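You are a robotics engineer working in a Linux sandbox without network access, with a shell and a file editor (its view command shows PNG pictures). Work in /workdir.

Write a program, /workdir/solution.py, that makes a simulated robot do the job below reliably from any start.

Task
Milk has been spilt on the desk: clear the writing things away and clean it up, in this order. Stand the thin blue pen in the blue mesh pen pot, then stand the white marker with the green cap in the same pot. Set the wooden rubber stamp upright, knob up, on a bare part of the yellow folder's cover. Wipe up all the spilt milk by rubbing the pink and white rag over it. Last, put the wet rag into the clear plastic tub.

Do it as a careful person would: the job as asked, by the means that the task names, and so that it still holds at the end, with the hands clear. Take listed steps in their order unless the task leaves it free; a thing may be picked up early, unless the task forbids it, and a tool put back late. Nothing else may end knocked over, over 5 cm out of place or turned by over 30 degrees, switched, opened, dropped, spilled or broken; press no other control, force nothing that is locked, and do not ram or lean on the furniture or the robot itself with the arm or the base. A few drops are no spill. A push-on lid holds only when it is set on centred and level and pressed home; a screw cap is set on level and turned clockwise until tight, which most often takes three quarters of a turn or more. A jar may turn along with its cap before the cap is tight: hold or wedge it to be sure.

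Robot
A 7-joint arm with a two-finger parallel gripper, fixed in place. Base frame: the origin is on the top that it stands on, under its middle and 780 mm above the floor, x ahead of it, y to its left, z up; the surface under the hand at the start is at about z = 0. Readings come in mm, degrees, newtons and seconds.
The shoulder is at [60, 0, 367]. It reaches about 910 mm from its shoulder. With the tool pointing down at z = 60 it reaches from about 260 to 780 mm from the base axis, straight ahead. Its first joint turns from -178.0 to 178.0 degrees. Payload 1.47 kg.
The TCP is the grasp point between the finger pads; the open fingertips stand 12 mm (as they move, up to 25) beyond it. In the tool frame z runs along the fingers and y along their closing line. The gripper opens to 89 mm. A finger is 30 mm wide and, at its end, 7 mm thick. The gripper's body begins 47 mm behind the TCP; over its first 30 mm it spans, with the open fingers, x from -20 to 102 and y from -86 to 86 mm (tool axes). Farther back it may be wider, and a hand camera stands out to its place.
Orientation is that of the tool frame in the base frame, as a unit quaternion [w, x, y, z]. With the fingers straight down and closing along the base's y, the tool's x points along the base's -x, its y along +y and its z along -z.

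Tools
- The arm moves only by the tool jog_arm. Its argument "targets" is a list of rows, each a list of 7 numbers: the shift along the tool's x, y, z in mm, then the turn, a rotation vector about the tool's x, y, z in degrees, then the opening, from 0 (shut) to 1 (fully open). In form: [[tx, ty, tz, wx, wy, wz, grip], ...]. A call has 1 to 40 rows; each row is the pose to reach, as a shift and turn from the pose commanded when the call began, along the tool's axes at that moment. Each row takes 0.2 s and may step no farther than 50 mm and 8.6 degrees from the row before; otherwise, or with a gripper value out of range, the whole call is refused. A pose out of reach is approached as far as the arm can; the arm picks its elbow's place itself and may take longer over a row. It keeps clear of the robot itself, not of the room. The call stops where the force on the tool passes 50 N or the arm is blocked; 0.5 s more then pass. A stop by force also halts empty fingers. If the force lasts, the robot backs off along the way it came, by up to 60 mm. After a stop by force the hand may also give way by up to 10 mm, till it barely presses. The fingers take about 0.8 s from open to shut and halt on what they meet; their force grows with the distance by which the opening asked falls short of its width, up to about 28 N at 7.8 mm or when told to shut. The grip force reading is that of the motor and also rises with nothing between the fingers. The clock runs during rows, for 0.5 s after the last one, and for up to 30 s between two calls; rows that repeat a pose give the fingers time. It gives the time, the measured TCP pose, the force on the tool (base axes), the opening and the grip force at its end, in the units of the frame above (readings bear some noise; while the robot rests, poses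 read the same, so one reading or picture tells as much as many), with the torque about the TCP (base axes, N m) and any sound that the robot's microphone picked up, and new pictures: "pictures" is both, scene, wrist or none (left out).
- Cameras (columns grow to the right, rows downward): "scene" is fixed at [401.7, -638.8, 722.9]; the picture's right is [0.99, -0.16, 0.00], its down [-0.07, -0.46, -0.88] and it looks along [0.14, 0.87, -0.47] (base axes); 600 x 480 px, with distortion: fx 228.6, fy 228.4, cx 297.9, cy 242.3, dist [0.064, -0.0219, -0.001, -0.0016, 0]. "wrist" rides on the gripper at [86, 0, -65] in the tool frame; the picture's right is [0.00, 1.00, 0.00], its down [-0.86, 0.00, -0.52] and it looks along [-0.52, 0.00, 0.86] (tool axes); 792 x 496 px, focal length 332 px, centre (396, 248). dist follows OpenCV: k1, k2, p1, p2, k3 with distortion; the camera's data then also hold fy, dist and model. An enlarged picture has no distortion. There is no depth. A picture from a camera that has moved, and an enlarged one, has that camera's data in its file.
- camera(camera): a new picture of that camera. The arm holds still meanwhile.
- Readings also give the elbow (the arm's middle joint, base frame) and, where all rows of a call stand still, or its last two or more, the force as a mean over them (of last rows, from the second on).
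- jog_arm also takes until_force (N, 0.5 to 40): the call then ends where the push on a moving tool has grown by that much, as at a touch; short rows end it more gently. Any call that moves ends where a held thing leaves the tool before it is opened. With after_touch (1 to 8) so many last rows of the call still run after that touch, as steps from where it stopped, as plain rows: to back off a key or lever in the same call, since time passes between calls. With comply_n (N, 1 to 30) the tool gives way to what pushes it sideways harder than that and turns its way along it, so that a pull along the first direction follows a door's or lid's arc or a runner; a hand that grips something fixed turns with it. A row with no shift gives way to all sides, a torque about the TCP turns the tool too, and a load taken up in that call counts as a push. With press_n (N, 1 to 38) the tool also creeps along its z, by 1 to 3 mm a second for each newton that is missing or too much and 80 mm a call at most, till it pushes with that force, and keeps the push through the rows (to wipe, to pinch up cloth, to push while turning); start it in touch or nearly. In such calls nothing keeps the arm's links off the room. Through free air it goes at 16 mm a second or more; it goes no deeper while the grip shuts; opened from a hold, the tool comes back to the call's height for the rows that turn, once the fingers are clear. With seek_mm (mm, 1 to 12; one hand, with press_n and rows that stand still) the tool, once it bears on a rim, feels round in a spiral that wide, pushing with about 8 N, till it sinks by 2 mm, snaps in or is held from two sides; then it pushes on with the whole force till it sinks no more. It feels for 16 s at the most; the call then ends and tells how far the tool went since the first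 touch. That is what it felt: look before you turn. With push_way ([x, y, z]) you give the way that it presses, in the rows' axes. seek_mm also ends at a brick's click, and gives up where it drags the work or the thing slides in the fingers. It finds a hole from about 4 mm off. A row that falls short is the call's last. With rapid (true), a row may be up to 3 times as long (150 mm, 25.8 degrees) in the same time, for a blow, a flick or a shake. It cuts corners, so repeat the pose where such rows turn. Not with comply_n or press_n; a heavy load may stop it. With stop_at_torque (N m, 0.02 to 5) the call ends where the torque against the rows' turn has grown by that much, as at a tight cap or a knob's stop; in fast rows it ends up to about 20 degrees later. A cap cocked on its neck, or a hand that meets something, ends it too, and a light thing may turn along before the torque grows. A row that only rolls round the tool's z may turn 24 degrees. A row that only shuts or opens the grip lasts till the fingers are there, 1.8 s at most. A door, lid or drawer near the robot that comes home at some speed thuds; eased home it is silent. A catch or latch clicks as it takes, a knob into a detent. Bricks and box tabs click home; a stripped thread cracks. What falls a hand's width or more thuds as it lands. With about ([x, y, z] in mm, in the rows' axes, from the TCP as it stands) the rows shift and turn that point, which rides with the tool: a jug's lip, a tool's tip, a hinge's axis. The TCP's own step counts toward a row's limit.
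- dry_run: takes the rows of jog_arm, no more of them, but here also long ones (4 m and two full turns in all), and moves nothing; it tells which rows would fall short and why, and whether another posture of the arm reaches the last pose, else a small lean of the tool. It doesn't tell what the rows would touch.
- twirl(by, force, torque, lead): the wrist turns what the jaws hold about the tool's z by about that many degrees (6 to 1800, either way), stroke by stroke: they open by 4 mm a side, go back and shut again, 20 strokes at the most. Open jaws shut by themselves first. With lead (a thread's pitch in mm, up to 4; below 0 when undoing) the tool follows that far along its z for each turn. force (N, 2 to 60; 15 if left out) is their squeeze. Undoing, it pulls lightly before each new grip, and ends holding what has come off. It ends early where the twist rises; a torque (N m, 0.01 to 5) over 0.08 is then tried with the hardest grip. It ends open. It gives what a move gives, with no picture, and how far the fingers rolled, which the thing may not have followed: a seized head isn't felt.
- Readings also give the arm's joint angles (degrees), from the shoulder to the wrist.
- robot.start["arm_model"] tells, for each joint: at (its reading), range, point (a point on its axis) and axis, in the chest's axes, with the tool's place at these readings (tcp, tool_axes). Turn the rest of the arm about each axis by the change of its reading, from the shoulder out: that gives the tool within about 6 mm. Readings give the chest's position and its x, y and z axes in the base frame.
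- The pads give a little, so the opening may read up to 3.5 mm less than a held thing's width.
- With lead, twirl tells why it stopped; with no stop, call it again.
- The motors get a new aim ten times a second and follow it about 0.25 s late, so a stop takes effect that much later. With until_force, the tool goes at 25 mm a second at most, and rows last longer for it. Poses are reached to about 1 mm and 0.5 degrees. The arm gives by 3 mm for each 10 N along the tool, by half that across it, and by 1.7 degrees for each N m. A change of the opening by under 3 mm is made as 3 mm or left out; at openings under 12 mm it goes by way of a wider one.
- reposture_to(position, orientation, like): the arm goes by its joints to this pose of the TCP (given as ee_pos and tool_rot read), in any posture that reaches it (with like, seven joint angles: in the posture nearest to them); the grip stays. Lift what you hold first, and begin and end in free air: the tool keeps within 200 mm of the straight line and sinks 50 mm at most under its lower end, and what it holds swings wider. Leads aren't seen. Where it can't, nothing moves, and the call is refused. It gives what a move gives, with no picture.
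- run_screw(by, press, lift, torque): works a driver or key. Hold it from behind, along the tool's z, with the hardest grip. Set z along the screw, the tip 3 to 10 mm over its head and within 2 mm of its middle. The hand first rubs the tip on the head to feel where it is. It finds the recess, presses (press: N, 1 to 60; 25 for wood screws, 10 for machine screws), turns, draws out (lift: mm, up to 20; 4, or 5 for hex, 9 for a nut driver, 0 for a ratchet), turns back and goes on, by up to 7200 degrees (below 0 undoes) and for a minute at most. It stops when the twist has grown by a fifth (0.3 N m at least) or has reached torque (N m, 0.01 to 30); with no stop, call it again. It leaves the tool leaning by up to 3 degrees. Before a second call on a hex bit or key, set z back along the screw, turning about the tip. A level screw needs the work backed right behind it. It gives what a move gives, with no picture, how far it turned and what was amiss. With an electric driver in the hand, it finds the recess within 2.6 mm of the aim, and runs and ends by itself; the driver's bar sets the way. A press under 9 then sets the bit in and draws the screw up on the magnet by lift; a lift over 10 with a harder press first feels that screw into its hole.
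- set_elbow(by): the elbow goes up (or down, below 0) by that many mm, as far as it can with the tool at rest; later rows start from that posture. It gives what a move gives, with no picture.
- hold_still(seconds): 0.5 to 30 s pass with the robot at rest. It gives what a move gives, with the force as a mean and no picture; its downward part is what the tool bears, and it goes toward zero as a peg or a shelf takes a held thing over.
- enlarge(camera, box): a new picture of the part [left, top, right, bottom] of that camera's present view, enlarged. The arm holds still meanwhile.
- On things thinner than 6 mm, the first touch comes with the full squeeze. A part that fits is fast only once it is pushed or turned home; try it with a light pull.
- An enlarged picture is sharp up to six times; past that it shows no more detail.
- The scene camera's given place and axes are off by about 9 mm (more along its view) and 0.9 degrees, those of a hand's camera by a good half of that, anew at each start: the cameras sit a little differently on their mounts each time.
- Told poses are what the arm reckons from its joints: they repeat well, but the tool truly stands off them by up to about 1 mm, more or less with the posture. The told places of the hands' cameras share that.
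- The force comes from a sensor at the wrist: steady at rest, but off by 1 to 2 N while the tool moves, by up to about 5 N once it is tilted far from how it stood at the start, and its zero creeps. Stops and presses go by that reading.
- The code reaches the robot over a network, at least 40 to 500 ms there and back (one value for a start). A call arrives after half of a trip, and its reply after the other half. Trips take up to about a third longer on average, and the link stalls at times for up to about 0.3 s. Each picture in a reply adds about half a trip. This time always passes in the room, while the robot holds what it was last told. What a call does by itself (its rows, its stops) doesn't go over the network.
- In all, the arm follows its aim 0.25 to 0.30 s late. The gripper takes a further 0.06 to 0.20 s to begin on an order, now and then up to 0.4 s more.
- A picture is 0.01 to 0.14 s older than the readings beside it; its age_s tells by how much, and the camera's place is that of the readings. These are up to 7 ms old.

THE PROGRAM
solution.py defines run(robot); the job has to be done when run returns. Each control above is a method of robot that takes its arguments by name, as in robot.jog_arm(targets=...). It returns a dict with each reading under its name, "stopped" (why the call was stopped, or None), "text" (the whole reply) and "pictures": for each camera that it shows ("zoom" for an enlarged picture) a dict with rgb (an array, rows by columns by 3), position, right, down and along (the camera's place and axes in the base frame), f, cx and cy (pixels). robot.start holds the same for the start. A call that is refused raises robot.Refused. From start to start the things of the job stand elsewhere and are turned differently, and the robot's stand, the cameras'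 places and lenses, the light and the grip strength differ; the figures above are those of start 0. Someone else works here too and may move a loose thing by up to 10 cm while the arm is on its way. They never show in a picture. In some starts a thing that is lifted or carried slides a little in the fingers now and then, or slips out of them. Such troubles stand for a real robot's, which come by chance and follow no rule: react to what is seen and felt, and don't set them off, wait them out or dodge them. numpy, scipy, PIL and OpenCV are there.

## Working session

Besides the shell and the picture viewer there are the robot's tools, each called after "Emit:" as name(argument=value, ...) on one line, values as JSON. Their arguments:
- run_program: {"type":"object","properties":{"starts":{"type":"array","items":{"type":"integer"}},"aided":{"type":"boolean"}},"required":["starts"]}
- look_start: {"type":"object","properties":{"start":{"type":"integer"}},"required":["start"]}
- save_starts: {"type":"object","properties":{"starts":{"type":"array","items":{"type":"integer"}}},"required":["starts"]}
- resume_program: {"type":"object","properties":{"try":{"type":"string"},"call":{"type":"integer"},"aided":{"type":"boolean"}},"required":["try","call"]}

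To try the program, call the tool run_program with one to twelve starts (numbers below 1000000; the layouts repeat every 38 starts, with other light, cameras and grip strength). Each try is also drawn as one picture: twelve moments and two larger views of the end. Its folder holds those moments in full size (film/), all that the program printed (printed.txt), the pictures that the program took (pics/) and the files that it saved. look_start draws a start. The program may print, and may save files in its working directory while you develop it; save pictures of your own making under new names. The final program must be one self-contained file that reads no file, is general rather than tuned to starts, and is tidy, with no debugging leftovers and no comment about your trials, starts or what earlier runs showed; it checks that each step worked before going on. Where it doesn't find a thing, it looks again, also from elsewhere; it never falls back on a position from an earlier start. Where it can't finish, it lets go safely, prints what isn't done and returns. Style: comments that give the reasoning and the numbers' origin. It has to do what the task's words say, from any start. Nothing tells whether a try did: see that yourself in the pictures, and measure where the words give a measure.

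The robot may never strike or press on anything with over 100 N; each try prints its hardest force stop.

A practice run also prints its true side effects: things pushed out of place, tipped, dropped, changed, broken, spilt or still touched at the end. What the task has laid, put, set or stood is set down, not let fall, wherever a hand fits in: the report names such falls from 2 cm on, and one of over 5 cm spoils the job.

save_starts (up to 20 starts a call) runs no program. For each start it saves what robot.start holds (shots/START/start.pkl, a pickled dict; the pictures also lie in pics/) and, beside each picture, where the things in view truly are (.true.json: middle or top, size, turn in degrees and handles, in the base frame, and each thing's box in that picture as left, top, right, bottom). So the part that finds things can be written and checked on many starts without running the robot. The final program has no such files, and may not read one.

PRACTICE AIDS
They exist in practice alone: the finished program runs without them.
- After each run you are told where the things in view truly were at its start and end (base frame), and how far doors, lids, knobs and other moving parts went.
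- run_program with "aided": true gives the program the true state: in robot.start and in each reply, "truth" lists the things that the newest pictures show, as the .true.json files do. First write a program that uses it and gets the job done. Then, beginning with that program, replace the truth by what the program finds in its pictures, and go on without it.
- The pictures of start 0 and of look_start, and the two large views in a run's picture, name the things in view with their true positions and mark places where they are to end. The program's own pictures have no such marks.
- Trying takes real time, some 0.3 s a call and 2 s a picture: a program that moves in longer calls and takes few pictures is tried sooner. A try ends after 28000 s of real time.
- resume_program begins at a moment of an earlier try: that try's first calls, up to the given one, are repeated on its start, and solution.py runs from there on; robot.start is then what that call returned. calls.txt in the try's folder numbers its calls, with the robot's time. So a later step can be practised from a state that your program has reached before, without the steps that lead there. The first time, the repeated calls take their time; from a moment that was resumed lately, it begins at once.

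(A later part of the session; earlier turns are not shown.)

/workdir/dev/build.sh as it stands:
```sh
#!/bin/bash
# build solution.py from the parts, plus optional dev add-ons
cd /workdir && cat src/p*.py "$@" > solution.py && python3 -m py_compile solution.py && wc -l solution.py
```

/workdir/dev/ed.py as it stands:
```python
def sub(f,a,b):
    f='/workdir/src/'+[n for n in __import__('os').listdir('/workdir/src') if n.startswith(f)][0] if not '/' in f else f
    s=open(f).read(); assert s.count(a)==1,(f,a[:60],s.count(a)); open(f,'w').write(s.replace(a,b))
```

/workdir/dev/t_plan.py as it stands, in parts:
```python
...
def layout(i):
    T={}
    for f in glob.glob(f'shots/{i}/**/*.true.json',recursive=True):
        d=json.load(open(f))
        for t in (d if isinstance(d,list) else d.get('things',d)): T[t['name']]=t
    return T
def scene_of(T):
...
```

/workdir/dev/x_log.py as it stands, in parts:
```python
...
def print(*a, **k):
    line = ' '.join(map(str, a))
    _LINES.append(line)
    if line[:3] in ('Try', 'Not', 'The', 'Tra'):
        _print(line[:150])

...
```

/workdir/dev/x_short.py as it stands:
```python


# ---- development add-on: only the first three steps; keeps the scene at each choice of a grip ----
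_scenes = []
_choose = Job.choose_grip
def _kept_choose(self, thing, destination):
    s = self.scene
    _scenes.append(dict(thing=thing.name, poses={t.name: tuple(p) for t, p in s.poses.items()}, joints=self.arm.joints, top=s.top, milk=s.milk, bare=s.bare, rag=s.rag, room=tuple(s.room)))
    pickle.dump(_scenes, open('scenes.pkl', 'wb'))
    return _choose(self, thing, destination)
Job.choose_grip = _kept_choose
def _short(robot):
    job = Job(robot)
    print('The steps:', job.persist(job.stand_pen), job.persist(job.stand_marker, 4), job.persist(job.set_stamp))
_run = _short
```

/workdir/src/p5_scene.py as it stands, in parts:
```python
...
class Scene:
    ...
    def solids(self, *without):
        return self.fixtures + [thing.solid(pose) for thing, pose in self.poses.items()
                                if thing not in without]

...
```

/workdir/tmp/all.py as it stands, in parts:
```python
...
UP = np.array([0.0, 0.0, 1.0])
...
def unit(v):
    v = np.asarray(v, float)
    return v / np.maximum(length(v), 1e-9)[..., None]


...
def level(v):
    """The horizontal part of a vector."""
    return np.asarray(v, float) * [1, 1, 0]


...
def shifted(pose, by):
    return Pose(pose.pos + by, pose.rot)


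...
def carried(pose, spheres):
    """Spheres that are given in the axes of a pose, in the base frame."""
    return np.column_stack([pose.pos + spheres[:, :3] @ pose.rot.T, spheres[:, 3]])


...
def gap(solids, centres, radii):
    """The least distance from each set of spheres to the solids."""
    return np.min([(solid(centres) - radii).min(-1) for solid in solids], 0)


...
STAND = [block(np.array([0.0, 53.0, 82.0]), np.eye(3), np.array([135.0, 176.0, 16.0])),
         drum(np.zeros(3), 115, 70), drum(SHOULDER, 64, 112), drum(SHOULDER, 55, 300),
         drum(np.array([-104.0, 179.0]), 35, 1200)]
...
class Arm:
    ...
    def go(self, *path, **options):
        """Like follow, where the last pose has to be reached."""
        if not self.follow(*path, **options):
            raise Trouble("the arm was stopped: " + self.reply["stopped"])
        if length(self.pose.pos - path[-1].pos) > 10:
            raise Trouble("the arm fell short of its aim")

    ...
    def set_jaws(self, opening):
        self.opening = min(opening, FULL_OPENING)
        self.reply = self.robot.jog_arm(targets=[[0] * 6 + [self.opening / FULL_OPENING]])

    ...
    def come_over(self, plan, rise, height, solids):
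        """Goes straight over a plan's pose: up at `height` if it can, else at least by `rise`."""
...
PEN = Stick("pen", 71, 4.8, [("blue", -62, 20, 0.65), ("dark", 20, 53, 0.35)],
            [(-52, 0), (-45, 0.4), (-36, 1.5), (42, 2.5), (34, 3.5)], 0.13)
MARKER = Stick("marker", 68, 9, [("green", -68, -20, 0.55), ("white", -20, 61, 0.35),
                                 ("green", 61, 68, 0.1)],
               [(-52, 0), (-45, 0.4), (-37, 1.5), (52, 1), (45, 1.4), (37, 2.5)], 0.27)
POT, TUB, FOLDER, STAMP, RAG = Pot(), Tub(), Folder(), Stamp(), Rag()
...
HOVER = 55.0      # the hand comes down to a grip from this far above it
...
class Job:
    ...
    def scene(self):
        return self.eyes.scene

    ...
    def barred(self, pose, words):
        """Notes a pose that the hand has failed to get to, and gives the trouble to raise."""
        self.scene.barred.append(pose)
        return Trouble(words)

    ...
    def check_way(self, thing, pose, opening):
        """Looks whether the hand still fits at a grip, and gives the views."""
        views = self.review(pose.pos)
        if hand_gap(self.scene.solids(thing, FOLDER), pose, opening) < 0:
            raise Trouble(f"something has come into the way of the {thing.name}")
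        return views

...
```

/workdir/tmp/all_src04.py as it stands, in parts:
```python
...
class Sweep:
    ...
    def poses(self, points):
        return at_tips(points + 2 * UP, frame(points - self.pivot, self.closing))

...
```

Emit:
resume_program(try="030_start5014", call=98, aided=true)

```text
start 5014: the program ran to its end; ended at 475 s after 212 calls; force stops 0; side effects: none; picture: runs/032_start5014/film.png
truly, at the start (base frame, mm): pen middle [650.0, -22.0, 5.0], turned -4.0 degrees; pen pot middle [530.0, -88.0, 49.0], turned -92.0 degrees; marker pen middle [613.0, 111.0, 9.0], turned 124.0 degrees; rubber stamp middle [389.0, -37.0, 39.0], turned 173.0 degrees; yellow folder middle [553.0, 370.0, 25.0], turned 6.0 degrees; pink rag middle [817.0, 219.0, 8.0], its own corners [[751.0, 137.0, 1.0], [873.0, 185.0, 1.0], [892.0, 296.0, 5.0], [740.0, 297.0, 1.0]], 46% lying open; clear tub middle [478.0, 90.0, 30.0], turned 175.0 degrees; video lead middle [446.0, 307.0, 4.0]; top paper sheet middle [485.0, 339.0, 26.0], its own corners [[399.0, 224.0, 14.0], [594.0, 244.0, 16.0], [572.0, 454.0, 37.0], [377.0, 433.0, 35.0]], 100% lying open; bottom paper sheet middle [487.0, 338.0, 25.0], its own corners [[396.0, 226.0, 14.0], [592.0, 239.0, 15.0], [578.0, 450.0, 36.0], [382.0, 436.0, 35.0]], 100% lying open; middle paper sheet middle [485.0, 340.0, 26.0], its own corners [[402.0, 222.0, 14.0], [596.0, 248.0, 17.0], [567.0, 458.0, 37.0], [373.0, 431.0, 35.0]], 100% lying open; near lead plug middle [267.0, 259.0, 20.0], turned 125.0 degrees; lower blue folder cover middle [562.0, 324.0, 16.0], turned to -0.0 degrees (shut 0.0, open 178.0); lower blue folder middle [563.0, 323.0, 14.0], turned 4.0 degrees; upper blue folder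 cover middle [555.0, 339.0, 21.0], turned to -0.0 degrees (shut 0.0, open 178.0); crumpled plastic bag middle [262.0, 246.0, 4.0], its own corners [[159.0, 159.0, 7.0], [348.0, 169.0, 0.0], [366.0, 330.0, 1.0], [166.0, 328.0, 0.0]], 80% lying open
truly, at the end (base frame, mm): pen middle [469.0, -56.0, 68.0], turned -37.0 degrees; pen pot middle [474.0, -74.0, 49.0], turned -92.0 degrees; marker pen middle [481.0, -67.0, 65.0], turned 93.0 degrees; rubber stamp middle [659.0, 324.0, 63.0], turned 23.0 degrees; yellow folder middle [553.0, 370.0, 25.0], turned 6.0 degrees; pink rag middle [817.0, 219.0, 8.0], its own corners [[751.0, 137.0, 1.0], [873.0, 185.0, 1.0], [892.0, 296.0, 5.0], [740.0, 297.0, 1.0]], 46% lying open; clear tub middle [478.0, 90.0, 30.0], turned 175.0 degrees; right monitor screen middle [688.0, 549.0, 193.0], turned to -0.0 degrees (shut 0.0, open 16.0); yellow folder cover middle [553.0, 371.0, 27.0], turned to -0.0 degrees (shut 0.0, open 178.0); upper blue folder cover middle [555.0, 339.0, 21.0], turned to -0.0 degrees (shut 0.0, open 178.0); upper blue folder middle [556.0, 338.0, 19.0], turned 4.0 degrees; lower blue folder cover middle [562.0, 324.0, 16.0], turned to -0.0 degrees (shut 0.0, open 178.0); lower blue folder middle [563.0, 323.0, 14.0], turned 4.0 degrees; keyboard cord middle [680.0, 388.0, 9.0]; top paper sheet middle [485.0, 339.0, 26.0], its own corners [[399.0, 224.0, 14.0], [594.0, 244.0, 16.0], [572.0, 454.0, 37.0], [377.0, 433.0, 35.0]], 100% lying open; bottom paper sheet middle [487.0, 338.0, 25.0], its own corners [[397.0, 226.0, 14.0], [592.0, 239.0, 15.0], [578.0, 449.0, 36.0], [382.0, 436.0, 35.0]], 100% lying open
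truly, parts that move: lower blue folder cover turns from 0 (shut) to 178 (open) degrees: -0 at the start, -0 to -0 on the way, -0 at the end; upper blue folder cover turns from 0 (shut) to 178 (open) degrees: -0 at the start, -0 to -0 on the way, -0 at the end; yellow folder cover turns from 0 (shut) to 178 (open) degrees: -0 at the start, -0 to -0 on the way, -0 at the end; computer power button slides from 0 (shut) to 2 (open) mm: -0 at the start, -0 to -0 on the way, -0 at the end; down key slides from 0 (shut) to 3 (open) mm: -0 at the start, -0 to -0 on the way, -0 at the end; up key slides from 0 (shut) to 3 (open) mm: -0 at the start, -0 to -0 on the way, -0 at the end; right ctrl key slides from 0 (shut) to 3 (open) mm: -0 at the start, -0 to 0.4 on the way, 0 at the end; right shift key slides from 0 (shut) to 3 (open) mm: -0 at the start, -0 to -0 on the way, -0 at the end
Trying again: the marker can't be put down as it was held
The steps: True True True
```

Emit:
resume_program(try="030_start5013", call=174, aided=true)

```text
start 5013: the program ran to its end; ended at 459 s after 113 calls; force stops 0; side effects: none; picture: runs/033_start5013/film.png
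truly, at the start (base frame, mm): pen middle [697.0, -78.0, 5.0], turned 130.0 degrees; pen pot middle [416.0, -83.0, 49.0], turned 53.0 degrees; marker pen middle [574.0, 94.0, 9.0], turned -44.0 degrees; rubber stamp middle [157.0, -10.0, 39.0], turned 82.0 degrees; yellow folder middle [553.0, 370.0, 25.0], turned 6.0 degrees; pink rag middle [817.0, 219.0, 8.0], its own corners [[751.0, 137.0, 1.0], [873.0, 185.0, 1.0], [892.0, 296.0, 5.0], [740.0, 297.0, 1.0]], 46% lying open; clear tub middle [450.0, 70.0, 30.0], turned 0.0 degrees
truly, at the end (base frame, mm): pen middle [419.0, -86.0, 62.0], turned 148.0 degrees; pen pot middle [414.0, -85.0, 49.0], turned 57.0 degrees; marker pen middle [406.0, -99.0, 72.0], turned -1.0 degrees; rubber stamp middle [674.0, 319.0, 62.0], turned -13.0 degrees; yellow folder middle [553.0, 370.0, 25.0], turned 6.0 degrees; pink rag middle [817.0, 219.0, 8.0], its own corners [[751.0, 137.0, 1.0], [873.0, 185.0, 1.0], [892.0, 296.0, 5.0], [740.0, 297.0, 1.0]], 46% lying open; clear tub middle [450.0, 70.0, 30.0], turned 0.0 degrees; right monitor screen middle [688.0, 549.0, 193.0], turned to -0.0 degrees (shut 0.0, open 16.0); yellow folder cover middle [553.0, 371.0, 27.0], turned to -0.0 degrees (shut 0.0, open 178.0); upper blue folder cover middle [555.0, 339.0, 21.0], turned to -0.0 degrees (shut 0.0, open 178.0); upper blue folder middle [555.0, 338.0, 19.0], turned 4.0 degrees; lower blue folder cover middle [562.0, 324.0, 16.0], turned to -0.0 degrees (shut 0.0, open 178.0); lower blue folder middle [563.0, 323.0, 14.0], turned 4.0 degrees; top paper sheet middle [485.0, 339.0, 26.0], its own corners [[399.0, 224.0, 14.0], [594.0, 244.0, 16.0], [572.0, 454.0, 37.0], [377.0, 433.0, 36.0]], 100% lying open; bottom paper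 sheet middle [487.0, 338.0, 25.0], its own corners [[396.0, 226.0, 14.0], [592.0, 239.0, 15.0], [578.0, 449.0, 36.0], [382.0, 436.0, 35.0]], 100% lying open; middle paper sheet middle [484.0, 340.0, 26.0], its own corners [[402.0, 222.0, 14.0], [596.0, 249.0, 17.0], [567.0, 458.0, 37.0], [373.0, 431.0, 35.0]], 100% lying open
truly, parts that move: lower blue folder cover turns from 0 (shut) to 178 (open) degrees: -0 at the start, -0 to -0 on the way, -0 at the end; upper blue folder cover turns from 0 (shut) to 178 (open) degrees: -0 at the start, -0 to -0 on the way, -0 at the end; yellow folder cover turns from 0 (shut) to 178 (open) degrees: -0 at the start, -0 to -0 on the way, -0 at the end; computer power button slides from 0 (shut) to 2 (open) mm: -0 at the start, -0 to -0 on the way, -0 at the end; left key slides from 0 (shut) to 3 (open) mm: -0 at the start, -0 to -0 on the way, -0 at the end; down key slides from 0 (shut) to 3 (open) mm: -0 at the start, -0 to -0 on the way, -0 at the end; up key slides from 0 (shut) to 3 (open) mm: -0 at the start, -0 to -0 on the way, -0 at the end; right ctrl key slides from 0 (shut) to 3 (open) mm: 0 at the start, 0 to 0 on the way, 0 at the end
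Trying again: there is no way to the stamp
The steps: True True True
```

```bash
cd /workdir; awk '/== take stamp/{f=1} f' runs/033_start5013/log.txt | grep -v "camera\|enlarge" | cut -c1-330 | awk '/== survey/{s=1} /== take/{s=0} !s' | head -60
```

```text
== take stamp 
== choose_grip stamp 
      cost 4.0 opening 53.0 tilt 50 joints [ -2.   6.  -0. 159.  -2.  65.  -1.]
   39 t359 jog_arm 1  [386.6  16.1 195.1] F[-0.4 -0.5 -0.1] w52.8  
   40 t362 repostu   [165.8  -9.7 184.8] F[-0.5 -0.8  0.1] w52.8  
   41 dry_run row 1, 2 (row 1: the arm would meet the robot's body; short by 27.0 mm and 0.0 degrees; another posture of the arm reaches the last pose)
   ? reposture_to REFUSED it found no way there; nothing moved
   42 dry_run row 8, 9, 10, 11, 12 (row 8: the arm would meet the robot's body; short by 4.0 mm and 0.0 degrees; no clear posture reaches the last pose from here; it does with the tool turned by [7.0, -11.0, -8.0] degrees about the base axes)
Trying again: there is no way to the stamp
== recover 
   43 dry_run 
   44 t365 jog_arm 3  [165.3  -9.7 220.5] F[-0.4 -0.7 -0.1] w52.8  
   45 t366 jog_arm 1  [165.4  -9.7 220.4] F[-0.2 -0.7  0.1] w88.9  
== take stamp 
== choose_grip stamp 
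      cost 8.7 opening 53.0 tilt 50 joints [ -2.   6.   0. 159.  -2.  65.  -1.]
   61 t392 jog_arm 1  [361.1  90.6 334.3] F[-0.4 -0.5 -0.4] w52.8  
   62 t393 repostu   [165.8 -10.4 184.6] F[-0.3 -0.8 -0.1] w52.8  
   63 dry_run row 1, 2 (row 1: the arm would meet the robot's body; short by 21.0 mm and 0.0 degrees; another posture of the arm reaches the last pose)
   ? reposture_to REFUSED it found no way there; nothing moved
   64 dry_run 
   65 t397 jog_arm 12  [168.3  -8.9 126. ] F[-0.2 -0.8  0. ] w52.8  
   68 t399 jog_arm 1 {'until_force': 5} [168.4  -9.  126.1] F[-0.5 -0.9  0. ] w52.8  
   71 t402 hold_st  {'seconds': 0.5} [168.4  -9.  126.1] F[-0.6 -0.6  0. ] w52.8  
   72 t404 jog_arm 11 {'until_force': 5} [166.1 -10.3  73.6] F[-0.5 -0.6  0. ] w52.8  
   73 t406 jog_arm 4 {'until_force': 3.5} [167.4 -10.1  70.7] F[-0.4 -0.8 -0.1] w52.8  
   74 t407 hold_st  {'seconds': 0.5} [167.4 -10.1  70.8] F[-0.2 -0.8  0.1] w52.8  
   75 t409 jog_arm 1  [167.4 -10.1  70.7] F[-0.4 -0.7 -0.1] w31.2  
   76 dry_run row 1, 2 (row 1: the arm would meet the robot's body; short by 48.0 mm and 0.0 degrees; no clear posture reaches the last pose from here; it does with the tool turned by [14.0, -21.0, -16.0] degrees about the base axes)
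   77 dry_run 
      TRUTH rubber stamp [157.0, -10.0, 39.0] -> [172.0, -11.0, 94.0]
   78 t411 jog_arm 4  [182.  -10.7 125.5] F[-0.5 -0.6 -0.6] w31.2  
      grip stamp [17.8 -0.  28.1] z[-0.77, -0.0, -0.64] [(0.34, 0.8), (0.17, 0.21)] truth [17.7  0.4 27.9]
== put  folder
   81 dry_run 
      TRUTH rubber stamp [172.0, -11.0, 94.0] -> [676.0, 319.0, 99.0]
   82 t418 jog_arm 20  [676.1 306.2 129.6] F[-0.4  0.3 -1. ] w31.2  
      grip stamp [17.8 -0.  28.1] z[-0.77, -0.0, -0.64] [(0.25, 0.8), (0.38, 0.25)] truth [17.6  0.4 28.1]
   85 t420 jog_arm 1  [673.6 307.3 128.8] F[-0.2  0.3 -0.5] w31.2  
      TRUTH rubber stamp [674.0, 320.0, 98.0] -> [673.0, 319.0, 69.0]
   86 t422 jog_arm 6 {'until_force': 5} [674.  307.5  99.7] F[-0.5  0.2 -0.6] w30.7  
   87 t424 hold_st  {'seconds': 1.0} [673.7 307.5  99.8] F[-0.7  0.1 -0.8] w30.7  
   88 t425 jog_arm 4  [673.7 307.5  99.8] F[-0.6  0.  -0.9] w30.7  
   89 t427 jog_arm 4  [673.7 307.5  99.8] F[-0.4  0.2 -0.8] w30.7  
   90 t429 jog_arm 4  [673.6 307.5  98.6] F[-0.5  0.3 -0.9] w30.7  
   91 t430 jog_arm 4  [673.6 307.4  98.5] F[-0.6  0.3 -0.7] w30.7  
   92 t432 jog_arm 4  [673.7 307.4  97.6] F[-0.3  0.4 -0.5] w30.7  
   93 t433 jog_arm 4  [673.7 307.4  97.5] F[-0.4  0.4 -0.5] w30.7  
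   94 t435 jog_arm 4  [673.8 307.4  96.4] F[-0.3  0.2 -0.6] w30.7  
   95 t436 jog_arm 4  [673.8 307.4  96.4] F[-0.6  0.2 -0.8] w30.7  
   96 t438 jog_arm 4  [673.8 307.4  96.1] F[-0.4  0.  -0.5] w30.7  
   97 t440 jog_arm 4  [673.7 307.5  94.7] F[-0.6  0.2 -0.6] w30.7  
   98 t441 jog_arm 4  [673.7 307.5  94.7] F[-0.5  0.3 -0.4] w30.7  
   99 t443 jog_arm 4  [673.7 307.5  94.7] F[-0.2  0.1 -0.6] w30.7  
  100 t444 jog_arm 4  [674.  307.8  94. ] F[-0.4  0.   0.1] w30.7  
  101 t446 hold_st  {'seconds': 1.0} [673.9 307.8  93.9] F[-0.2  0.   0.5] w30.7  
  103 t448 jog_arm 1  [673.9 307.7  93.9] F[-0.6  0.  -0.1] w50.7  
  104 t450 jog_arm 6  [673.2 308.  163.3] F[-0.4  0.3 -0.4] w50.7  
  105 t452 jog_arm 1  [673.5 308.1 163.7] F[-0.5  0.2 -0.5] w88.9  
  106 t454 repostu   [657.1 255.7 251.9] F[ 0.   0.  -0.4] w88.9  
```

```bash
cd /workdir && awk '/== take marker/{f=1} f' runs/032_start5014/log.txt | grep -v "camera\|enlarge\|dry_run\|jog_arm 4  " | cut -c1-200 | awk '/== survey/{s=1} /== take/{s=0} !s' | head -70
```

```text
== take marker 
== choose_grip marker 
      cost 19.6 opening 40 tilt 5 joints [ -2.  30.   0. 121.   1.  34. -87.]
   26 t210 jog_arm 1  [454.8 -20.3 229.3] F[ 0.2 -0.5  0.2] w40.0  
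   27 t211 repostu   [541.3 -16.6 184.7] F[-0.3 -0.5  0. ] w40.0  
   31 t217 jog_arm 4 {'until_force': 5} [539.7 -16.1  81.5] F[-0.2 -0.1 -0.3] w40.0  
   34 t219 hold_st  {'seconds': 0.5} [539.5 -16.2  81.6] F[-0.2 -0.1 -0.1] w40.0  
   35 t222 jog_arm 11 {'until_force': 5} [540.6 -16.4  30. ] F[-0.4 -0.1 -0.2] w40.0  
   36 t224 jog_arm 7 {'until_force': 3.5} [540.4 -16.9  26.4] F[-0.9 -0.2  1.5] w40.0 stopped in row 7: the force on the tool changed by as much as was asked; the commanded pos 
   37 t225 hold_st  {'seconds': 0.5} [540.4 -16.9  26.4] F[-0.9  0.1  1.1] w39.6  
   38 t227 jog_arm 1  [540.5 -17.   26.6] F[-0.1 -0.3  0.7] w16.8  
      TRUTH marker pen [540.0, -10.0, 8.0] -> [540.0, -10.0, 63.0]
      grip marker [ 8.3  0.  17.7] z[-1.0, -0.0, -0.0] [(0.51, 0.68), (0.36, 0.72)] truth [ 7.4  0.8 18.9]
== put  pot
== set_aside 
== put 
      TRUTH marker pen [540.0, -10.0, 63.0] -> [275.0, 80.0, 126.0]
   44 t234 jog_arm 13  [275.9  73.  143.9] F[-0.6 -0.4 -0.1] w16.8  
      grip marker [ 8.3  0.  17.7] z[-1.0, -0.0, -0.0] [(0.53, 0.68), (0.32, 0.42)] truth [ 6.9  0.7 17.9]
   47 t236 jog_arm 1  [277.4  72.2 144.8] F[-0.4 -0.4 -0.1] w16.8  
      TRUTH marker pen [277.0, 80.0, 127.0] -> [275.0, 80.0, 21.0]
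   48 t241 jog_arm 22 {'until_force': 5} [276.5  72.8  38.5] F[-0.3 -0.3  0. ] w16.8  
   49 t242 hold_st  {'seconds': 1.0} [276.4  72.8  38.6] F[-0.2 -0.2 -0.2] w16.8  
   75 t280 hold_st  {'seconds': 1.0} [275.2  73.   26.2] F[-0.9 -0.6  2.7] w16.8  
   76 t281 jog_arm 1  [275.3  73.1  26.3] F[-0.4  0.   0.3] w38.4  
   77 t283 jog_arm 6  [275.3  73.2  96.1] F[-0.6  0.2 -0.1] w38.4  
   78 t285 jog_arm 1  [275.5  73.2  95.9] F[-0.5 -0.1 -0.2] w88.8  
Trying again: the marker can't be put down as it was held
== recover 
   80 t287 jog_arm 8  [275.5  72.6 219.8] F[-0.3 -0.3 -0.2] w88.8  
   81 t288 jog_arm 1  [275.7  72.7 219.6] F[-0.3 -0.2 -0.1] w88.8  
== take marker 
== choose_grip marker 
      cost 0.8 opening 40 tilt 23 joints [ 38.   9.   0. 155. -17.  38. 141.]
   97 t316 jog_arm 1  [361.5  88.2 332.9] F[-1.3 -0.9  0.1] w39.6  
   98 t319 repostu   [277.3 133.  185.1] F[-2.2 -1.3  0.4] w39.6  
  102 t325 jog_arm 3 {'until_force': 5} [276.  133.2  86. ] F[-2.6 -1.3  0.4] w39.6  
  105 t326 hold_st  {'seconds': 0.5} [276.3 133.4  86.3] F[-2.6 -1.3  0.4] w39.6  
  106 t329 jog_arm 11 {'until_force': 5} [277.3 133.2  36.4] F[-2.5 -1.2  0.3] w39.6  
  107 t331 jog_arm 8 {'until_force': 3.5} [277.1 133.3  31.9] F[-2.5 -1.1  0.6] w39.6 stopped in row 7: the force on the tool changed by as much as was asked; the commanded pos 
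  108 t332 hold_st  {'seconds': 0.5} [277.1 133.2  31.9] F[-2.5 -1.2  0.5] w39.6  
  109 t334 jog_arm 1  [277.1 133.2  31.9] F[-2.4 -1.2  0.5] w20.4  
      TRUTH marker pen [273.0, 80.0, 8.0] -> [273.0, 80.0, 63.0]
      grip marker [40.1  0.  40.4] z[0.94, 0.0, 0.34] [(0.54, 0.43), (0.2, 0.31)] truth [41.3 -0.4 40.8]
== put  pot
      TRUTH marker pen [274.0, 80.0, 63.0] -> [475.0, -81.0, 185.0]
  115 t341 jog_arm 18  [478.8 -93.4 240.7] F[ 1.5  1.1 -1.4] w20.0  
      grip marker [40.1  0.  40.4] z[0.94, 0.0, 0.34] [(0.3, 0.43), (0.18, 0.79)] truth [40.6 -0.2 40.3]
  118 t344 jog_arm 1  [480.4 -91.9 242.4] F[ 1.   1.1 -1.3] w20.0  
      TRUTH marker pen [476.0, -80.0, 186.0] -> [477.0, -79.0, 80.0]
  119 t349 jog_arm 22 {'until_force': 5} [480.7 -91.4 136.2] F[ 1.5  1.2 -1.5] w20.0  
  120 t350 hold_st  {'seconds': 1.0} [480.6 -91.5 136.3] F[ 1.6  1.2 -1.5] w20.0  
  122 t353 hold_st  {'seconds': 1.0} [480.6 -91.5 135. ] F[ 1.5  1.4 -1.4] w20.0  
  139 t378 hold_st  {'seconds': 1.0} [480.4 -91.3 127.6] F[ 1.8  1.4 -1.1] w20.0  
  142 t382 hold_st  {'seconds': 1.0} [480.6 -91.5 127.5] F[1.4 1.5 1.6] w20.0  
      TRUTH pen [466.0, -53.0, 70.0] -> [469.0, -56.0, 68.0]
      TRUTH marker pen [477.0, -79.0, 72.0] -> [481.0, -67.0, 65.0]
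  144 t384 jog_arm 1  [480.1 -90.6 126.3] F[ 1.6  1.4 -1.2] w38.0  
  145 t386 jog_arm 6  [480.3 -90.7 196.6] F[ 1.4  1.4 -1.2] w38.0  
  146 t387 jog_arm 1  [480.5 -90.8 196.5] F[ 1.5  1.3 -1.1] w88.4  
  147 t389 repostu   [ 489.7 -119.1  259.3] F[ 0.9  0.6 -0.2] w88.4  
  149 t391 repostu   [467.3 -37.3 259. ] F[-0.2 -0.5  0.6] w88.4  
  151 t394 repostu   [ 394.6 -165.4  225.5] F[ 2.8  0.8 -0.2] w88.4  
      fit pot 3v 0.67 at [475.1 -74.   49. ] z[0.0, 0.0, 1.0] err [1.1 0.  0. ] 0.1s
      fit marker 3v 0.81 at [479.5 -66.3  62.5] z[0.03, -0.48, -0.88] err [-1.5  0.7 -2.5] 0.5s
== take stamp 
== choose_grip stamp 
      cost 0.4 opening 53.0 tilt 30 joints [  9.   5.  -0. 151. -50.  40. -38.]
  153 t396 jog_arm 1  [ 394.6 -165.2  225.4] F[ 2.7  0.9 -0.2] w53.6  
  154 t399 repostu   [389.9 -28.8 184.9] F[-2.9 -1.8  0.6] w53.6  
```

```bash
cd /workdir && python - <<'E'
import sys; sys.path.insert(0,'/workdir/dev')
from ed import sub
sub('p8','''        things (the pen stands 145 mm high in the pot), looks, and feels its way down from there.
        """
        arm = self.arm
        arm.set_jaws(opening)
        if not arm.come_over(plan, HOVER, 185, self.scene.solids()):
            raise self.barred(plan.pose, f"there is no way to the {thing.name}")
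        self.check_way(thing, plan.pose, opening)
        arm.go(shifted(plan.pose, HOVER * UP), until_force=5)
        return self.check_way(thing, plan.pose, opening)
''','''        things (the pen stands 145 mm high in the pot), looks, and feels its way down from there.
        Close beside its stand the robot won't come straight down, so there it keeps farther out.
        """
        arm, pose = self.arm, plan.pose
        if gap(STAND, pose.pos[None], 0) < 45:
            plan = plan._replace(pose=shifted(pose, 20 * unit(level(pose.pos))))
        arm.set_jaws(opening)
        if not arm.come_over(plan, HOVER, 185, self.scene.solids()):
            raise self.barred(pose, f"there is no way to the {thing.name}")
        self.check_way(thing, pose, opening)
        arm.go(shifted(plan.pose, HOVER * UP), until_force=5)
        return self.check_way(thing, pose, opening)
''')
E
cat > dev/t_stand.py <<'E'
import sys; sys.path.insert(0,'dev')
from t_plan import *
for i in range(38):
    T=layout(i)
    try: S=scene_of(T)
    except KeyError as e: print(i,'missing',e); continue
    g={th.name:round(float(gap(STAND,carried(S.poses[th],th.spheres)[:,:3],0))) for th in (PEN,MARKER,STAMP)}
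    if min(g.values())<70: print(i,g,S.poses[STAMP].pos)
E
python dev/t_stand.py; dev/build.sh dev/x_log.py dev/x_short.py
```

```text
2 {'pen': 442, 'marker': 528, 'stamp': 27} [162.  88.   0.]
3 {'pen': 497, 'marker': 362, 'stamp': 54} [  81. -177.    0.]
4 {'pen': 617, 'marker': 495, 'stamp': 59} [ 107. -182.    0.]
5 {'pen': 403, 'marker': 443, 'stamp': 37} [172. -59.   0.]
7 {'pen': 525, 'marker': 504, 'stamp': 38} [173. -73.   0.]
8 {'pen': 468, 'marker': 505, 'stamp': 40} [175.  91.   0.]
16 {'pen': 506, 'marker': 439, 'stamp': 54} [198.  29.   0.]
18 {'pen': 491, 'marker': 456, 'stamp': 57} [197. -19.   0.]
19 {'pen': 532, 'marker': 420, 'stamp': 64} [ 155. -184.    0.]
23 {'pen': 610, 'marker': 443, 'stamp': 39} [174.   9.   0.]
28 {'pen': 419, 'marker': 213, 'stamp': 28} [163. 158.   0.]
31 {'pen': 463, 'marker': 407, 'stamp': 55} [ 185. -145.    0.]
35 {'pen': 523, 'marker': 401, 'stamp': 22} [157. -10.   0.]
2530 solution.py
```

Emit:
resume_program(try="030_start5013", call=174, aided=true)

```text
start 5013: the program ran to its end; ended at 426 s after 85 calls; force stops 0; side effects: none; picture: runs/034_start5013/film.png
truly, at the start (base frame, mm): pen middle [697.0, -78.0, 5.0], turned 130.0 degrees; pen pot middle [416.0, -83.0, 49.0], turned 53.0 degrees; marker pen middle [574.0, 94.0, 9.0], turned -44.0 degrees; rubber stamp middle [157.0, -10.0, 39.0], turned 82.0 degrees; yellow folder middle [553.0, 370.0, 25.0], turned 6.0 degrees; pink rag middle [817.0, 219.0, 8.0], its own corners [[751.0, 137.0, 1.0], [873.0, 185.0, 1.0], [892.0, 296.0, 5.0], [740.0, 297.0, 1.0]], 46% lying open; clear tub middle [450.0, 70.0, 30.0], turned 0.0 degrees
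truly, at the end (base frame, mm): pen middle [419.0, -86.0, 62.0], turned 148.0 degrees; pen pot middle [414.0, -85.0, 49.0], turned 57.0 degrees; marker pen middle [406.0, -99.0, 72.0], turned -1.0 degrees; rubber stamp middle [673.0, 319.0, 62.0], turned -15.0 degrees; yellow folder middle [553.0, 370.0, 25.0], turned 6.0 degrees; pink rag middle [817.0, 219.0, 8.0], its own corners [[751.0, 137.0, 1.0], [873.0, 185.0, 1.0], [892.0, 296.0, 5.0], [740.0, 297.0, 1.0]], 46% lying open; clear tub middle [450.0, 70.0, 30.0], turned 0.0 degrees; right monitor screen middle [688.0, 549.0, 193.0], turned to -0.0 degrees (shut 0.0, open 16.0); yellow folder cover middle [553.0, 371.0, 27.0], turned to -0.0 degrees (shut 0.0, open 178.0); upper blue folder cover middle [555.0, 339.0, 21.0], turned to -0.0 degrees (shut 0.0, open 178.0); upper blue folder middle [555.0, 338.0, 19.0], turned 4.0 degrees; lower blue folder cover middle [562.0, 324.0, 16.0], turned to -0.0 degrees (shut 0.0, open 178.0); lower blue folder middle [563.0, 323.0, 14.0], turned 4.0 degrees; top paper sheet middle [485.0, 339.0, 26.0], its own corners [[399.0, 224.0, 14.0], [594.0, 244.0, 16.0], [572.0, 454.0, 37.0], [377.0, 433.0, 36.0]], 100% lying open; bottom paper sheet middle [487.0, 338.0, 25.0], its own corners [[396.0, 226.0, 14.0], [592.0, 239.0, 15.0], [578.0, 449.0, 36.0], [382.0, 436.0, 35.0]], 100% lying open; middle paper sheet middle [484.0, 340.0, 26.0], its own corners [[402.0, 222.0, 14.0], [596.0, 248.0, 17.0], [567.0, 458.0, 37.0], [373.0, 431.0, 35.0]], 100% lying open
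truly, parts that move: computer power button slides from 0 (shut) to 2 (open) mm: -0 at the start, -0 to -0 on the way, -0 at the end; lower blue folder cover turns from 0 (shut) to 178 (open) degrees: -0 at the start, -0 to -0 on the way, -0 at the end; upper blue folder cover turns from 0 (shut) to 178 (open) degrees: -0 at the start, -0 to -0 on the way, -0 at the end; yellow folder cover turns from 0 (shut) to 178 (open) degrees: -0 at the start, -0 to -0 on the way, -0 at the end; left key slides from 0 (shut) to 3 (open) mm: -0 at the start, -0 to -0 on the way, -0 at the end; down key slides from 0 (shut) to 3 (open) mm: -0 at the start, -0 to -0 on the way, -0 at the end; up key slides from 0 (shut) to 3 (open) mm: -0 at the start, -0 to -0 on the way, -0 at the end; right ctrl key slides from 0 (shut) to 3 (open) mm: 0 at the start, 0 to 0 on the way, 0 at the end
The steps: True True True
```

```bash
cd /workdir; awk '/== take stamp/{f=1} f' runs/034_start5013/log.txt | grep -v "camera\|enlarge" | cut -c1-230 | head -20; dev/build.sh; python dev/tidy.py; awk 'length>100{print FILENAME": "FNR}' solution.py
```

```text
== take stamp 
== choose_grip stamp 
      cost 3.9 opening 53.0 tilt 50 joints [ -2.   6.  -0. 159.  -2.  65.  -1.]
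   39 t359 jog_arm 1  [386.6  16.5 194.8] F[-0.2 -0.4 -0.5] w52.8  
   40 t362 repostu   [186.1 -11.  184.7] F[ 0.  -0.7  0.3] w52.8  
   41 dry_run 
   44 t367 jog_arm 2 {'until_force': 5} [185.  -10.2 125.8] F[-0.4 -0.8  0. ] w52.8  
   47 t370 hold_st  {'seconds': 0.5} [185.  -10.1 125.9] F[-0.5 -0.8 -0.1] w52.8  
   48 t373 jog_arm 12 {'until_force': 5} [166.9  -9.8  73.8] F[-0.2 -0.7  0. ] w52.8  
   49 t375 jog_arm 4 {'until_force': 3.5} [165.3  -9.3  70.7] F[ 0.1 -0.7 -0.4] w52.8  
   50 t376 hold_st  {'seconds': 0.5} [165.4  -9.4  70.7] F[-0.2 -0.7 -0.2] w52.8  
   51 t378 jog_arm 1  [165.4  -9.4  70.8] F[-0.5 -0.8  0.8] w30.7  
   52 dry_run row 1, 2 (row 1: the arm would meet the robot's body; short by 50.0 mm and 0.0 degrees; no clear posture reaches the last pose from here; it does with the tool turned by [0.0, -30.0, 0.0] degrees about the base axes)
   53 dry_run 
      TRUTH rubber stamp [157.0, -9.0, 39.0] -> [172.0, -11.0, 94.0]
   54 t380 jog_arm 4  [180.7 -10.6 125.6] F[-0.6 -0.5 -0.3] w30.7  
      grip stamp [18.3  0.  27.6] z[-0.76, 0.0, -0.64] [(0.32, 0.8), (0.18, 0.2)] truth [18.5 -0.5 27. ]
== put  folder
   57 dry_run 
      TRUTH rubber stamp [172.0, -10.0, 94.0] -> [673.0, 318.0, 96.0]
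2367 solution.py
unused arg into_tub rag
unused arg into_tub grip
unused arg rag_aside rag
unused arg rag_aside grip
2368 lines; Counter({101: 1})
2321         """Tries a step until it has been seen to work; tells whether it did.
solution.py: 917
```

```bash
cd /workdir && cat src/p3*
```

```text
# ----------------------------------------------------------------------------------
# Pictures
# ----------------------------------------------------------------------------------

def lookup(image, pixels):
    """The image's values at these (column, row) places; 0 outside it."""
    flat = pixels.reshape(-1, 2).astype(np.float32)
    if not len(flat):
        return np.zeros(pixels.shape[:-1] + image.shape[2:], image.dtype)
    # cv2.remap wants a map of two dimensions, each below 32767.
    padded = np.resize(flat, (math.ceil(len(flat) / 1024), 1024, 2))
    values = cv2.remap(image, padded, None, cv2.INTER_LINEAR).reshape((-1,) + image.shape[2:])
    return values[:len(flat)].reshape(pixels.shape[:-1] + image.shape[2:])


def blur(image, sigma):
    return cv2.GaussianBlur(image, (0, 0), sigma)


class Chart:
    """A square grid laid over the desk, for redrawing pictures as seen from straight above."""

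    def __init__(self, centre, half, step):
        self.step = step
        self.corner = level(centre) - [half, half, 0]
        ticks = np.arange(0, 2 * half + step / 2, step)
        x, y = np.meshgrid(ticks, ticks)
        self.points = self.corner + np.stack([x, y, np.zeros_like(x)], -1)

    def point(self, column, row):
        return self.corner + self.step * np.stack([column, row, np.zeros_like(row)], -1)

    def cell(self, points):
        return (points - self.corner)[..., :2] / self.step

    def disc(self, diameter):
        size = 2 * round(diameter / self.step / 2) + 1
        return cv2.getStructuringElement(cv2.MORPH_ELLIPSE, (size, size))

    def grown(self, mask, by):
        """The mask with its outline moved outward by so many mm; inward, if below 0."""
        change = cv2.dilate if by > 0 else cv2.erode
        return change(mask.astype(np.uint8), self.disc(2 * abs(by))) > 0

    def opened(self, mask, radius):
        return self.grown(self.grown(mask, -radius), radius)

    def closed(self, mask, radius):
        return self.grown(self.grown(mask, radius), -radius)

    def hull(self, mask):
        corners = cv2.convexHull(np.argwhere(mask)[:, ::-1].astype(np.int32))
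        return cv2.fillConvexPoly(np.zeros(mask.shape, np.uint8), corners, 1) > 0

    def swept(self, path, radius):
        """The cells within a radius of the line through these points."""
        cells = np.round(self.cell(path)).astype(np.int32)
        line = cv2.polylines(np.zeros(self.points.shape[:2], np.uint8), [cells], False, 1)
        return self.grown(line, radius)

    def area(self, mask):
        return mask.sum() * self.step ** 2

    def depth(self, mask):
        """How far each cell lies inside the mask."""
        return ndimage.distance_transform_edt(mask) * self.step


def ramp(x, zero, one):
    """0 at the first limit and 1 at the second, level beyond both."""
    return np.clip((x - zero) / (one - zero), 0, 1)


# How far a pixel has each colour, from red = log(R/G) and yellow = log(G/B), both 0 on the
# white paper, and light, which is 0 on the brighter parts of the picture. Measured (red,
# yellow): pen and pot (-0.27, -0.38), cap (-0.6, 0.64), folder (0.32, 1.45), wood (0.3, 0.57),
# tub (0.11, 0.03), milk (-0.01, 0.07), the rag's pink (0.5, -0.15) and ivory (0.04, 0.12),
# the desk cloth's cream (0.12, 0.28), brown (0.35, 0.3) and orange (0.26, 0.62).
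COLOURS = {
    "blue": lambda red, yellow, light: ramp(yellow, -0.02, -0.26) * ramp(red, 0.05, -0.08),
    "green": lambda red, yellow, light: ramp(red, -0.15, -0.45) * ramp(yellow, 0.05, 0.25),
    "yellow": lambda red, yellow, light: (ramp(yellow - 2 * red, 0.3, 0.5) * ramp(yellow, 0.7, 0.95)
                                          * ramp(red, 0.02, 0.12)),
    "wood": lambda red, yellow, light: (ramp(yellow, 0.33, 0.45) * ramp(red, 0.16, 0.22)
                                        * ramp(yellow - 2 * red, 0.42, 0.26)),
    "lilac": lambda red, yellow, light: (ramp(yellow - red, 0.1, -0.04) * ramp(yellow, 0.24, 0.08)
                                         * ramp(red, 0.04, 0.08) * ramp(red, 0.33, 0.22)),
    "pink": lambda red, yellow, light: (ramp(red, 0.2, 0.35) * ramp(yellow, 0.08, -0.02)
                                        * ramp(light, -1.3, -0.9)),
    "white": lambda red, yellow, light: (ramp(np.abs(red), 0.13, 0.07) * ramp(yellow, 0.23, 0.16)
                                         * ramp(yellow, -0.14, -0.06) * ramp(light, -1.1, -0.7)),
    "ivory": lambda red, yellow, light: (ramp(yellow, 0.01, 0.07) * ramp(yellow - red, -0.04, 0.02)
                                         * COLOURS["white"](red, yellow, light)),
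    "milky": lambda red, yellow, light: (ramp(yellow, 0.19, 0.14) * ramp(yellow, -0.12, -0.06)
                                         * ramp(red, 0.25, 0.2) * ramp(light, -1.6, -1.2)),
    "dark": lambda red, yellow, light: (ramp(np.abs(red), 0.2, 0.1) * ramp(light, -0.5, -0.85)
                                        * ramp(np.abs(yellow), 0.3, 0.18)),
    "smooth": lambda red, yellow, light: ramp(blur(np.abs(light - blur(light, 3)), 3), 0.045, 0.02),
    "cloth": lambda red, yellow, light: ramp(red, 0.04, 0.09) * ramp(yellow, 0.14, 0.22),
}


class View:
    """One picture with its camera; the hulls round the robot and its load are blanked out."""

    def __init__(self, picture, robot=(), load=()):
        self.rgb = np.asarray(picture["rgb"], np.uint8)
        self.focal, self.middle = picture["f"], np.array([picture["cx"], picture["cy"]])
        self.told_axes = np.stack([picture[k] for k in ("right", "down", "along")], -1)
        self.told_place = np.array(picture["position"], float)
        self.robot, self.load = robot, load
        self.correct(np.zeros(6), np.zeros(2))

    def showing_load(self):
        view = copy.copy(self)
        view.load, view.maps = (), {}
        return view

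    def correct(self, mount, cast):
        """Sets the camera's mounting error (shift, and turn in degrees) and its colour cast."""
        self.place = self.told_place + self.told_axes @ mount[:3]
        self.axes = self.told_axes @ Rotation.from_rotvec(mount[3:], degrees=True).as_matrix()
        self.mount, self.cast, self.maps = mount, cast, {}

    def pixel(self, points):
        local = (points - self.place) @ self.axes
        return self.middle - 0.5 + self.focal * local[..., :2] / np.maximum(local[..., 2:], 1.0)

    def ray(self, pixels):
        local = (np.asarray(pixels, float) + 0.5 - self.middle) / self.focal
        return np.concatenate([local, np.ones_like(local[..., :1])], -1) @ self.axes.T

    def on_plane(self, pixels, z=0.0):
        rays = self.ray(pixels)
        return self.place + rays * (z - self.place[2]) / np.minimum(rays[..., 2:], -1e-3)

    def sample(self, image, points):
        return lookup(image, self.pixel(points))

    def logs(self):
        """log(R/G), log(G/B) and the log of the brightness; a slight blur tames the grain."""
        logs = np.log(blur(self.rgb.astype(np.float32), 0.7) + 2)
        return np.dstack([logs[..., 0] - logs[..., 1], logs[..., 1] - logs[..., 2], logs.mean(2)])

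    def colour(self, name):
        """A map of how far each pixel has the colour; black pixels have none but "dark"."""
        if name not in self.maps:
            red, yellow, light = np.moveaxis(self.logs, -1, 0)
            share = COLOURS[name](red - self.cast[0], yellow - self.cast[1],
                                  light - np.percentile(light[::4, ::4], 90))
            if name != "dark":
                share = share * ramp(self.rgb.max(2), 18.0, 34.0)
            self.maps[name] = (share * self.clear).astype(np.float32)
        return self.maps[name]

    def mark_raised_wood(self, others):
        """Adds the colour "raised wood": wood where other views show something else on the desk.

        The cloth's orange has the stamp's colour, but it lies flat and looks alike from all sides.
        """
        rows, columns = np.mgrid[0.5:self.rgb.shape[0]:2, 0.5:self.rgb.shape[1]:2]
        pixels = np.dstack([columns, rows])
        spots = self.on_plane(pixels)
        own, clear = lookup(self.logs, pixels), lookup(self.clear, pixels)
        least, total, count = np.ones_like(clear), 0.03, 0.1      # unseen spots get 0.3
        for other in others:
            if length(other.place - self.place) > 60:
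                both = (clear * other.sample(other.clear, spots) > 0.99).astype(np.float32)
                change = (own - other.sample(other.logs, spots)) * both[..., None]
                change[..., :2] -= (self.cast - other.cast) * both[..., None]
                # Exposure and the arm's soft shadow change the brightness of wide areas.
                change[..., 2] -= blur(change[..., 2], 14) / (blur(both, 14) + 1e-3)
                unlike = ramp(blur(length(blur(change, 0.8)), 1.0), 0.07, 0.18)
                least = np.where(both > 0, np.minimum(least, unlike), least)
                total, count = total + both * unlike, count + both
        # The least misses where the stamp overlaps itself; the mean also marks what it hides.
        raised = ((np.minimum(least, total / count) + total / count) / 2).astype(np.float32)
        self.maps["raised wood"] = self.colour("wood") * cv2.resize(raised, self.rgb.shape[1::-1])

    @property
    def clear(self):
        """1 where the picture shows the room, 0 where it is blanked out."""
        if "clear" not in self.maps:
            self.maps["clear"] = mask = np.ones(self.rgb.shape[:2], np.float32)
            for corners in (*self.robot, *self.load):
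                pixels = np.round(np.clip(self.pixel(corners), -2e4, 2e4)).astype(np.int32)
                cv2.fillConvexPoly(mask, cv2.convexHull(pixels), 0.0)
        return self.maps["clear"]


def matched_pixels(first, second, chart):
    """Pixels of two views that show the same spots, matched in their redrawn top views."""
    greys, seen = [], True
    for view in (first, second):
        grey = np.log(view.sample(view.rgb.astype(np.float32).mean(2), chart.points) + 8)
        # Taking out the local mean makes the match blind to shadows and exposure.
        grey = blur(grey, 1.0) - blur(grey, 12)
        greys.append(np.clip(128 + 200 * grey, 0, 255).astype(np.uint8))
        seen = seen & (view.sample(view.clear, chart.points) > 0.99)
    seen = cv2.erode(seen.astype(np.uint8), chart.disc(50))
    corners = cv2.goodFeaturesToTrack(greys[0], 250, 0.08, 10, mask=seen, blockSize=9)
    if corners is None:
        return np.zeros((0, 2)), np.zeros((0, 2))
    flow = dict(winSize=(21, 21), maxLevel=3)
    there, found, misfit = cv2.calcOpticalFlowPyrLK(greys[0], greys[1], corners, None, **flow)
    back = cv2.calcOpticalFlowPyrLK(greys[1], greys[0], there, None, **flow)[0]
    good = ((found > 0) & (misfit < 14) & (length(back - corners) < 0.4))[:, 0]
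    return (first.pixel(chart.point(*corners[good, 0].T)),
            second.pixel(chart.point(*there[good, 0].T)))


def calibrate(views, pairs, chart, doubt):
    """The mounting error of the views' camera: it makes the pairs agree on the desk's pattern.

    doubt is its stated size (mm, degrees), which holds the fit where matches are few.
    Also returns how many matches agree.
    """
    matches = [(a, b, *matched_pixels(a, b, chart)) for a, b in pairs]

    def misfit(mount):
        for view in views:
            view.correct(mount, view.cast)
        errors = [(a.on_plane(in_a) - b.on_plane(in_b))[:, :2].ravel()
                  for a, b, in_a, in_b in matches]
        return np.concatenate(errors + [mount / np.repeat(doubt, 3)])

    mount = views[0].mount
    # Matches on things above the desk disagree; a narrowing robust loss drops them.
    for scale in (8.0, 3.0, 1.2, 0.5):
        mount = optimize.least_squares(misfit, mount, loss="cauchy", f_scale=scale,
                                       x_scale=[1, 1, 1, 0.1, 0.1, 0.1], max_nfev=25).x
    return mount, int((np.abs(misfit(mount)) < 1).sum() / 2)


def cast_between(views, known, points):
    """The colour cast of the views' camera, from spots that views of a known cast show as well."""
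    changes = []
    for a, b in itertools.product(views, known):
        both = points[a.sample(a.clear, points) * b.sample(b.clear, points) > 0.99]
        changes.append((a.sample(a.logs, both) - b.sample(b.logs, both))[:, :2] + b.cast)
    return np.median(np.vstack(changes + [np.zeros((1, 2))]), 0)
```

```bash
cd /workdir && python - <<'E'
import sys; sys.path.insert(0,'/workdir/dev')
from ed import sub
sub('p4','''        # Place along z, and its cost: near an end, for the pot is deep. The middle is a last resort.
''','''        # Place along z, and its cost: near an end, for the pot is deep; the middle if need be.
''')
E
dev/build.sh; python dev/tidy.py | tail -2; awk 'length>100{print FILENAME": "FNR}' solution.py; cp solution.py bak/solution_v3.py; md5sum solution.py; diff bak/solution_v2.py solution.py; SHORT=1 timeout 550 python dev/t_plan.py 2 5 7 8 12 18 20 23 24 26 28 35
```

```text
2367 solution.py
2368 lines; Counter()
2321         """Tries a step until it has been seen to work; tells whether it did.
1a7228dfc1e7015747814a3e7b7352eb  solution.py
917c917,918
<         self.holds = holds      # place along z, and its cost: near an end, for the pot is deep
---
>         # Place along z, and its cost: near an end, for the pot is deep; the middle if need be.
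>         self.holds = holds + [(place, 15) for place in (-23, -8, 8, 23)]
1376,1378d1376
<         # An unusual way of resting has to earn its place by a clearly better score.
<         if thing is STAMP:
<             return [Fit(pose, value - 0.1 * (pose.rot[2, 2] < 0.5)) for pose, value in fits]
1380c1378
<             if len(views) > 1:
---
>             if len(views) > 1:      # with more freedom, a fit has to score clearly better
1520a1519,1525
> def with_room_to_shut(poses, cost, solids, opening):
>     """The same for a grip, where nothing else may come between the fingers either."""
>     swept = np.vstack([finger_spheres(width) for width in np.arange(0.0, opening, 10)])
>     cost = np.where(gap_at(solids, poses, swept) < 0, np.inf, cost)
>     return with_clearance(poses, cost, solids, opening)
> 
> 
1561c1566
<     return with_clearance(Pose(pos, rot), cost, scene.solids(thing, *beneath), opening)
---
>     return with_room_to_shut(Pose(pos, rot), cost, scene.solids(thing, *beneath), opening)
1637c1642,1643
<     return with_clearance(at_tips(spots[spot] + 2 * UP, rots[rot]), cost, scene.solids(), opening)
---
>     poses = at_tips(spots[spot] + 2 * UP, rots[rot])
>     return with_room_to_shut(poses, cost, scene.solids(), opening)
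2062c2068,2071
<         """The grip that is best for both taking the thing and putting it down; and its opening."""
---
>         """The grip that is best for both taking the thing and putting it down; and its opening.
> 
>         From a tight spot it may first have to be laid aside, by whatever grip there is room for.
>         """
2069,2072c2078,2084
<                 ends = plans(scene, destination(scene, thing, grip, opening), thing.rise,
<                              plan.joints, 90)
<                 if ends:
<                     choices.append((cost + plan.cost + 0.5 * ends[0].cost, plan, opening))
---
>                 for put_down, detour in ((destination, 0), (aside, 20)):
>                     ends = plans(scene, put_down(scene, thing, grip, opening), thing.rise,
>                                  plan.joints, 90)
>                     if ends:
>                         choices.append((cost + detour + plan.cost + 0.5 * ends[0].cost,
>                                         plan, opening))
>                         break
2098a2111
>         Close beside its stand the robot won't come straight down, so there it keeps farther out.
2100c2113,2115
<         arm = self.arm
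---
>         arm, pose = self.arm, plan.pose
>         if gap(STAND, pose.pos[None], 0) < 45:
>             plan = plan._replace(pose=shifted(pose, 20 * unit(level(pose.pos))))
2103,2104c2118,2119
<             raise self.barred(plan.pose, f"there is no way to the {thing.name}")
<         self.check_way(thing, plan.pose, opening)
---
>             raise self.barred(pose, f"there is no way to the {thing.name}")
>         self.check_way(thing, pose, opening)
2106c2121
<         return self.check_way(thing, plan.pose, opening)
---
>         return self.check_way(thing, pose, opening)
2119a2135
>         gripped = arm.pose
2122c2138,2144
<         self.measure_grip(self.review(arm.pose.pos))
---
>         try:
>             views = self.review(arm.pose.pos)
>         except Trouble:      # what is out of its place may be caught in the fingers as well
>             arm.touch_down(gripped, 0)
>             self.release(None, opening, HOVER)
>             raise
>         self.measure_grip(views)
 2 pen c0.7+1.3U dq80 b0.0>0.0| mar c0.2+7.8D dq98 b0.3>0.0| sta c1.6+1.5D dq77 b0.0>0.0| 
 5 pen c0.4+3.2D dq116 b0.9>0.0| mar c0.3+4.8U dq130 b0.3>0.3| sta c0.5+1.3D dq67 b0.0>0.0| 
 7 pen c0.7+1.1U dq74 b0.0>0.0| mar c0.2+4.6D dq102 b0.1>0.1| sta c0.4+1.4D dq78 b0.0>0.0| 
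 8 pen c3.6+2.7U dq71 b0.0>0.0| mar c0.1+3.8D dq86 b0.9>0.9| sta c0.3+1.3D dq71 b0.0>0.0| 
12 pen c0.4+1.1U dq72 b0.0>0.0| mar c1.7+5.9U dq67 b1.0>0.0| sta c0.1+1.5D dq80 b0.0>0.0| 
18 pen c1.8+2.7D dq134 b0.5>0.2| mar c2.3+7.0D dq146 b0.0>0.0| sta c0.4+1.5D dq75 b0.0>0.0| 
20 pen c3.8+1.5D dq76 b0.5>0.0| mar c2.1+5.4U dq68 b0.0>0.0| sta c0.1+1.2D dq65 b0.0>0.0| 
23 pen c3.4+2.6U dq64 b0.0>0.0| mar c1.3+4.6D dq86 b0.5>0.5| sta c1.5+1.7D dq89 b0.8>0.0| 
24 pen c0.4+1.1U dq78 b0.0>0.0| mar c0.5+5.4D dq103 b0.5>0.5| sta c0.1+1.4D dq71 b0.0>0.0| 
26 pen c0.2+1.9D dq95 b0.2>0.0| mar c1.0+5.1U dq124 b0.0>0.0| sta c0.3+1.2D dq64 b0.0>0.0| 
28 pen c3.0+2.7U dq118 b0.0>0.0| mar c1.2+4.2U dq88 b0.4>0.4| sta c0.7+1.9D dq96 b0.1>0.0| 
35 pen c1.7+2.2D dq103 b0.0>0.0| mar c0.1+7.7D dq96 b0.4>0.0| sta c3.0+1.9D dq85 b0.6>0.0| 
```

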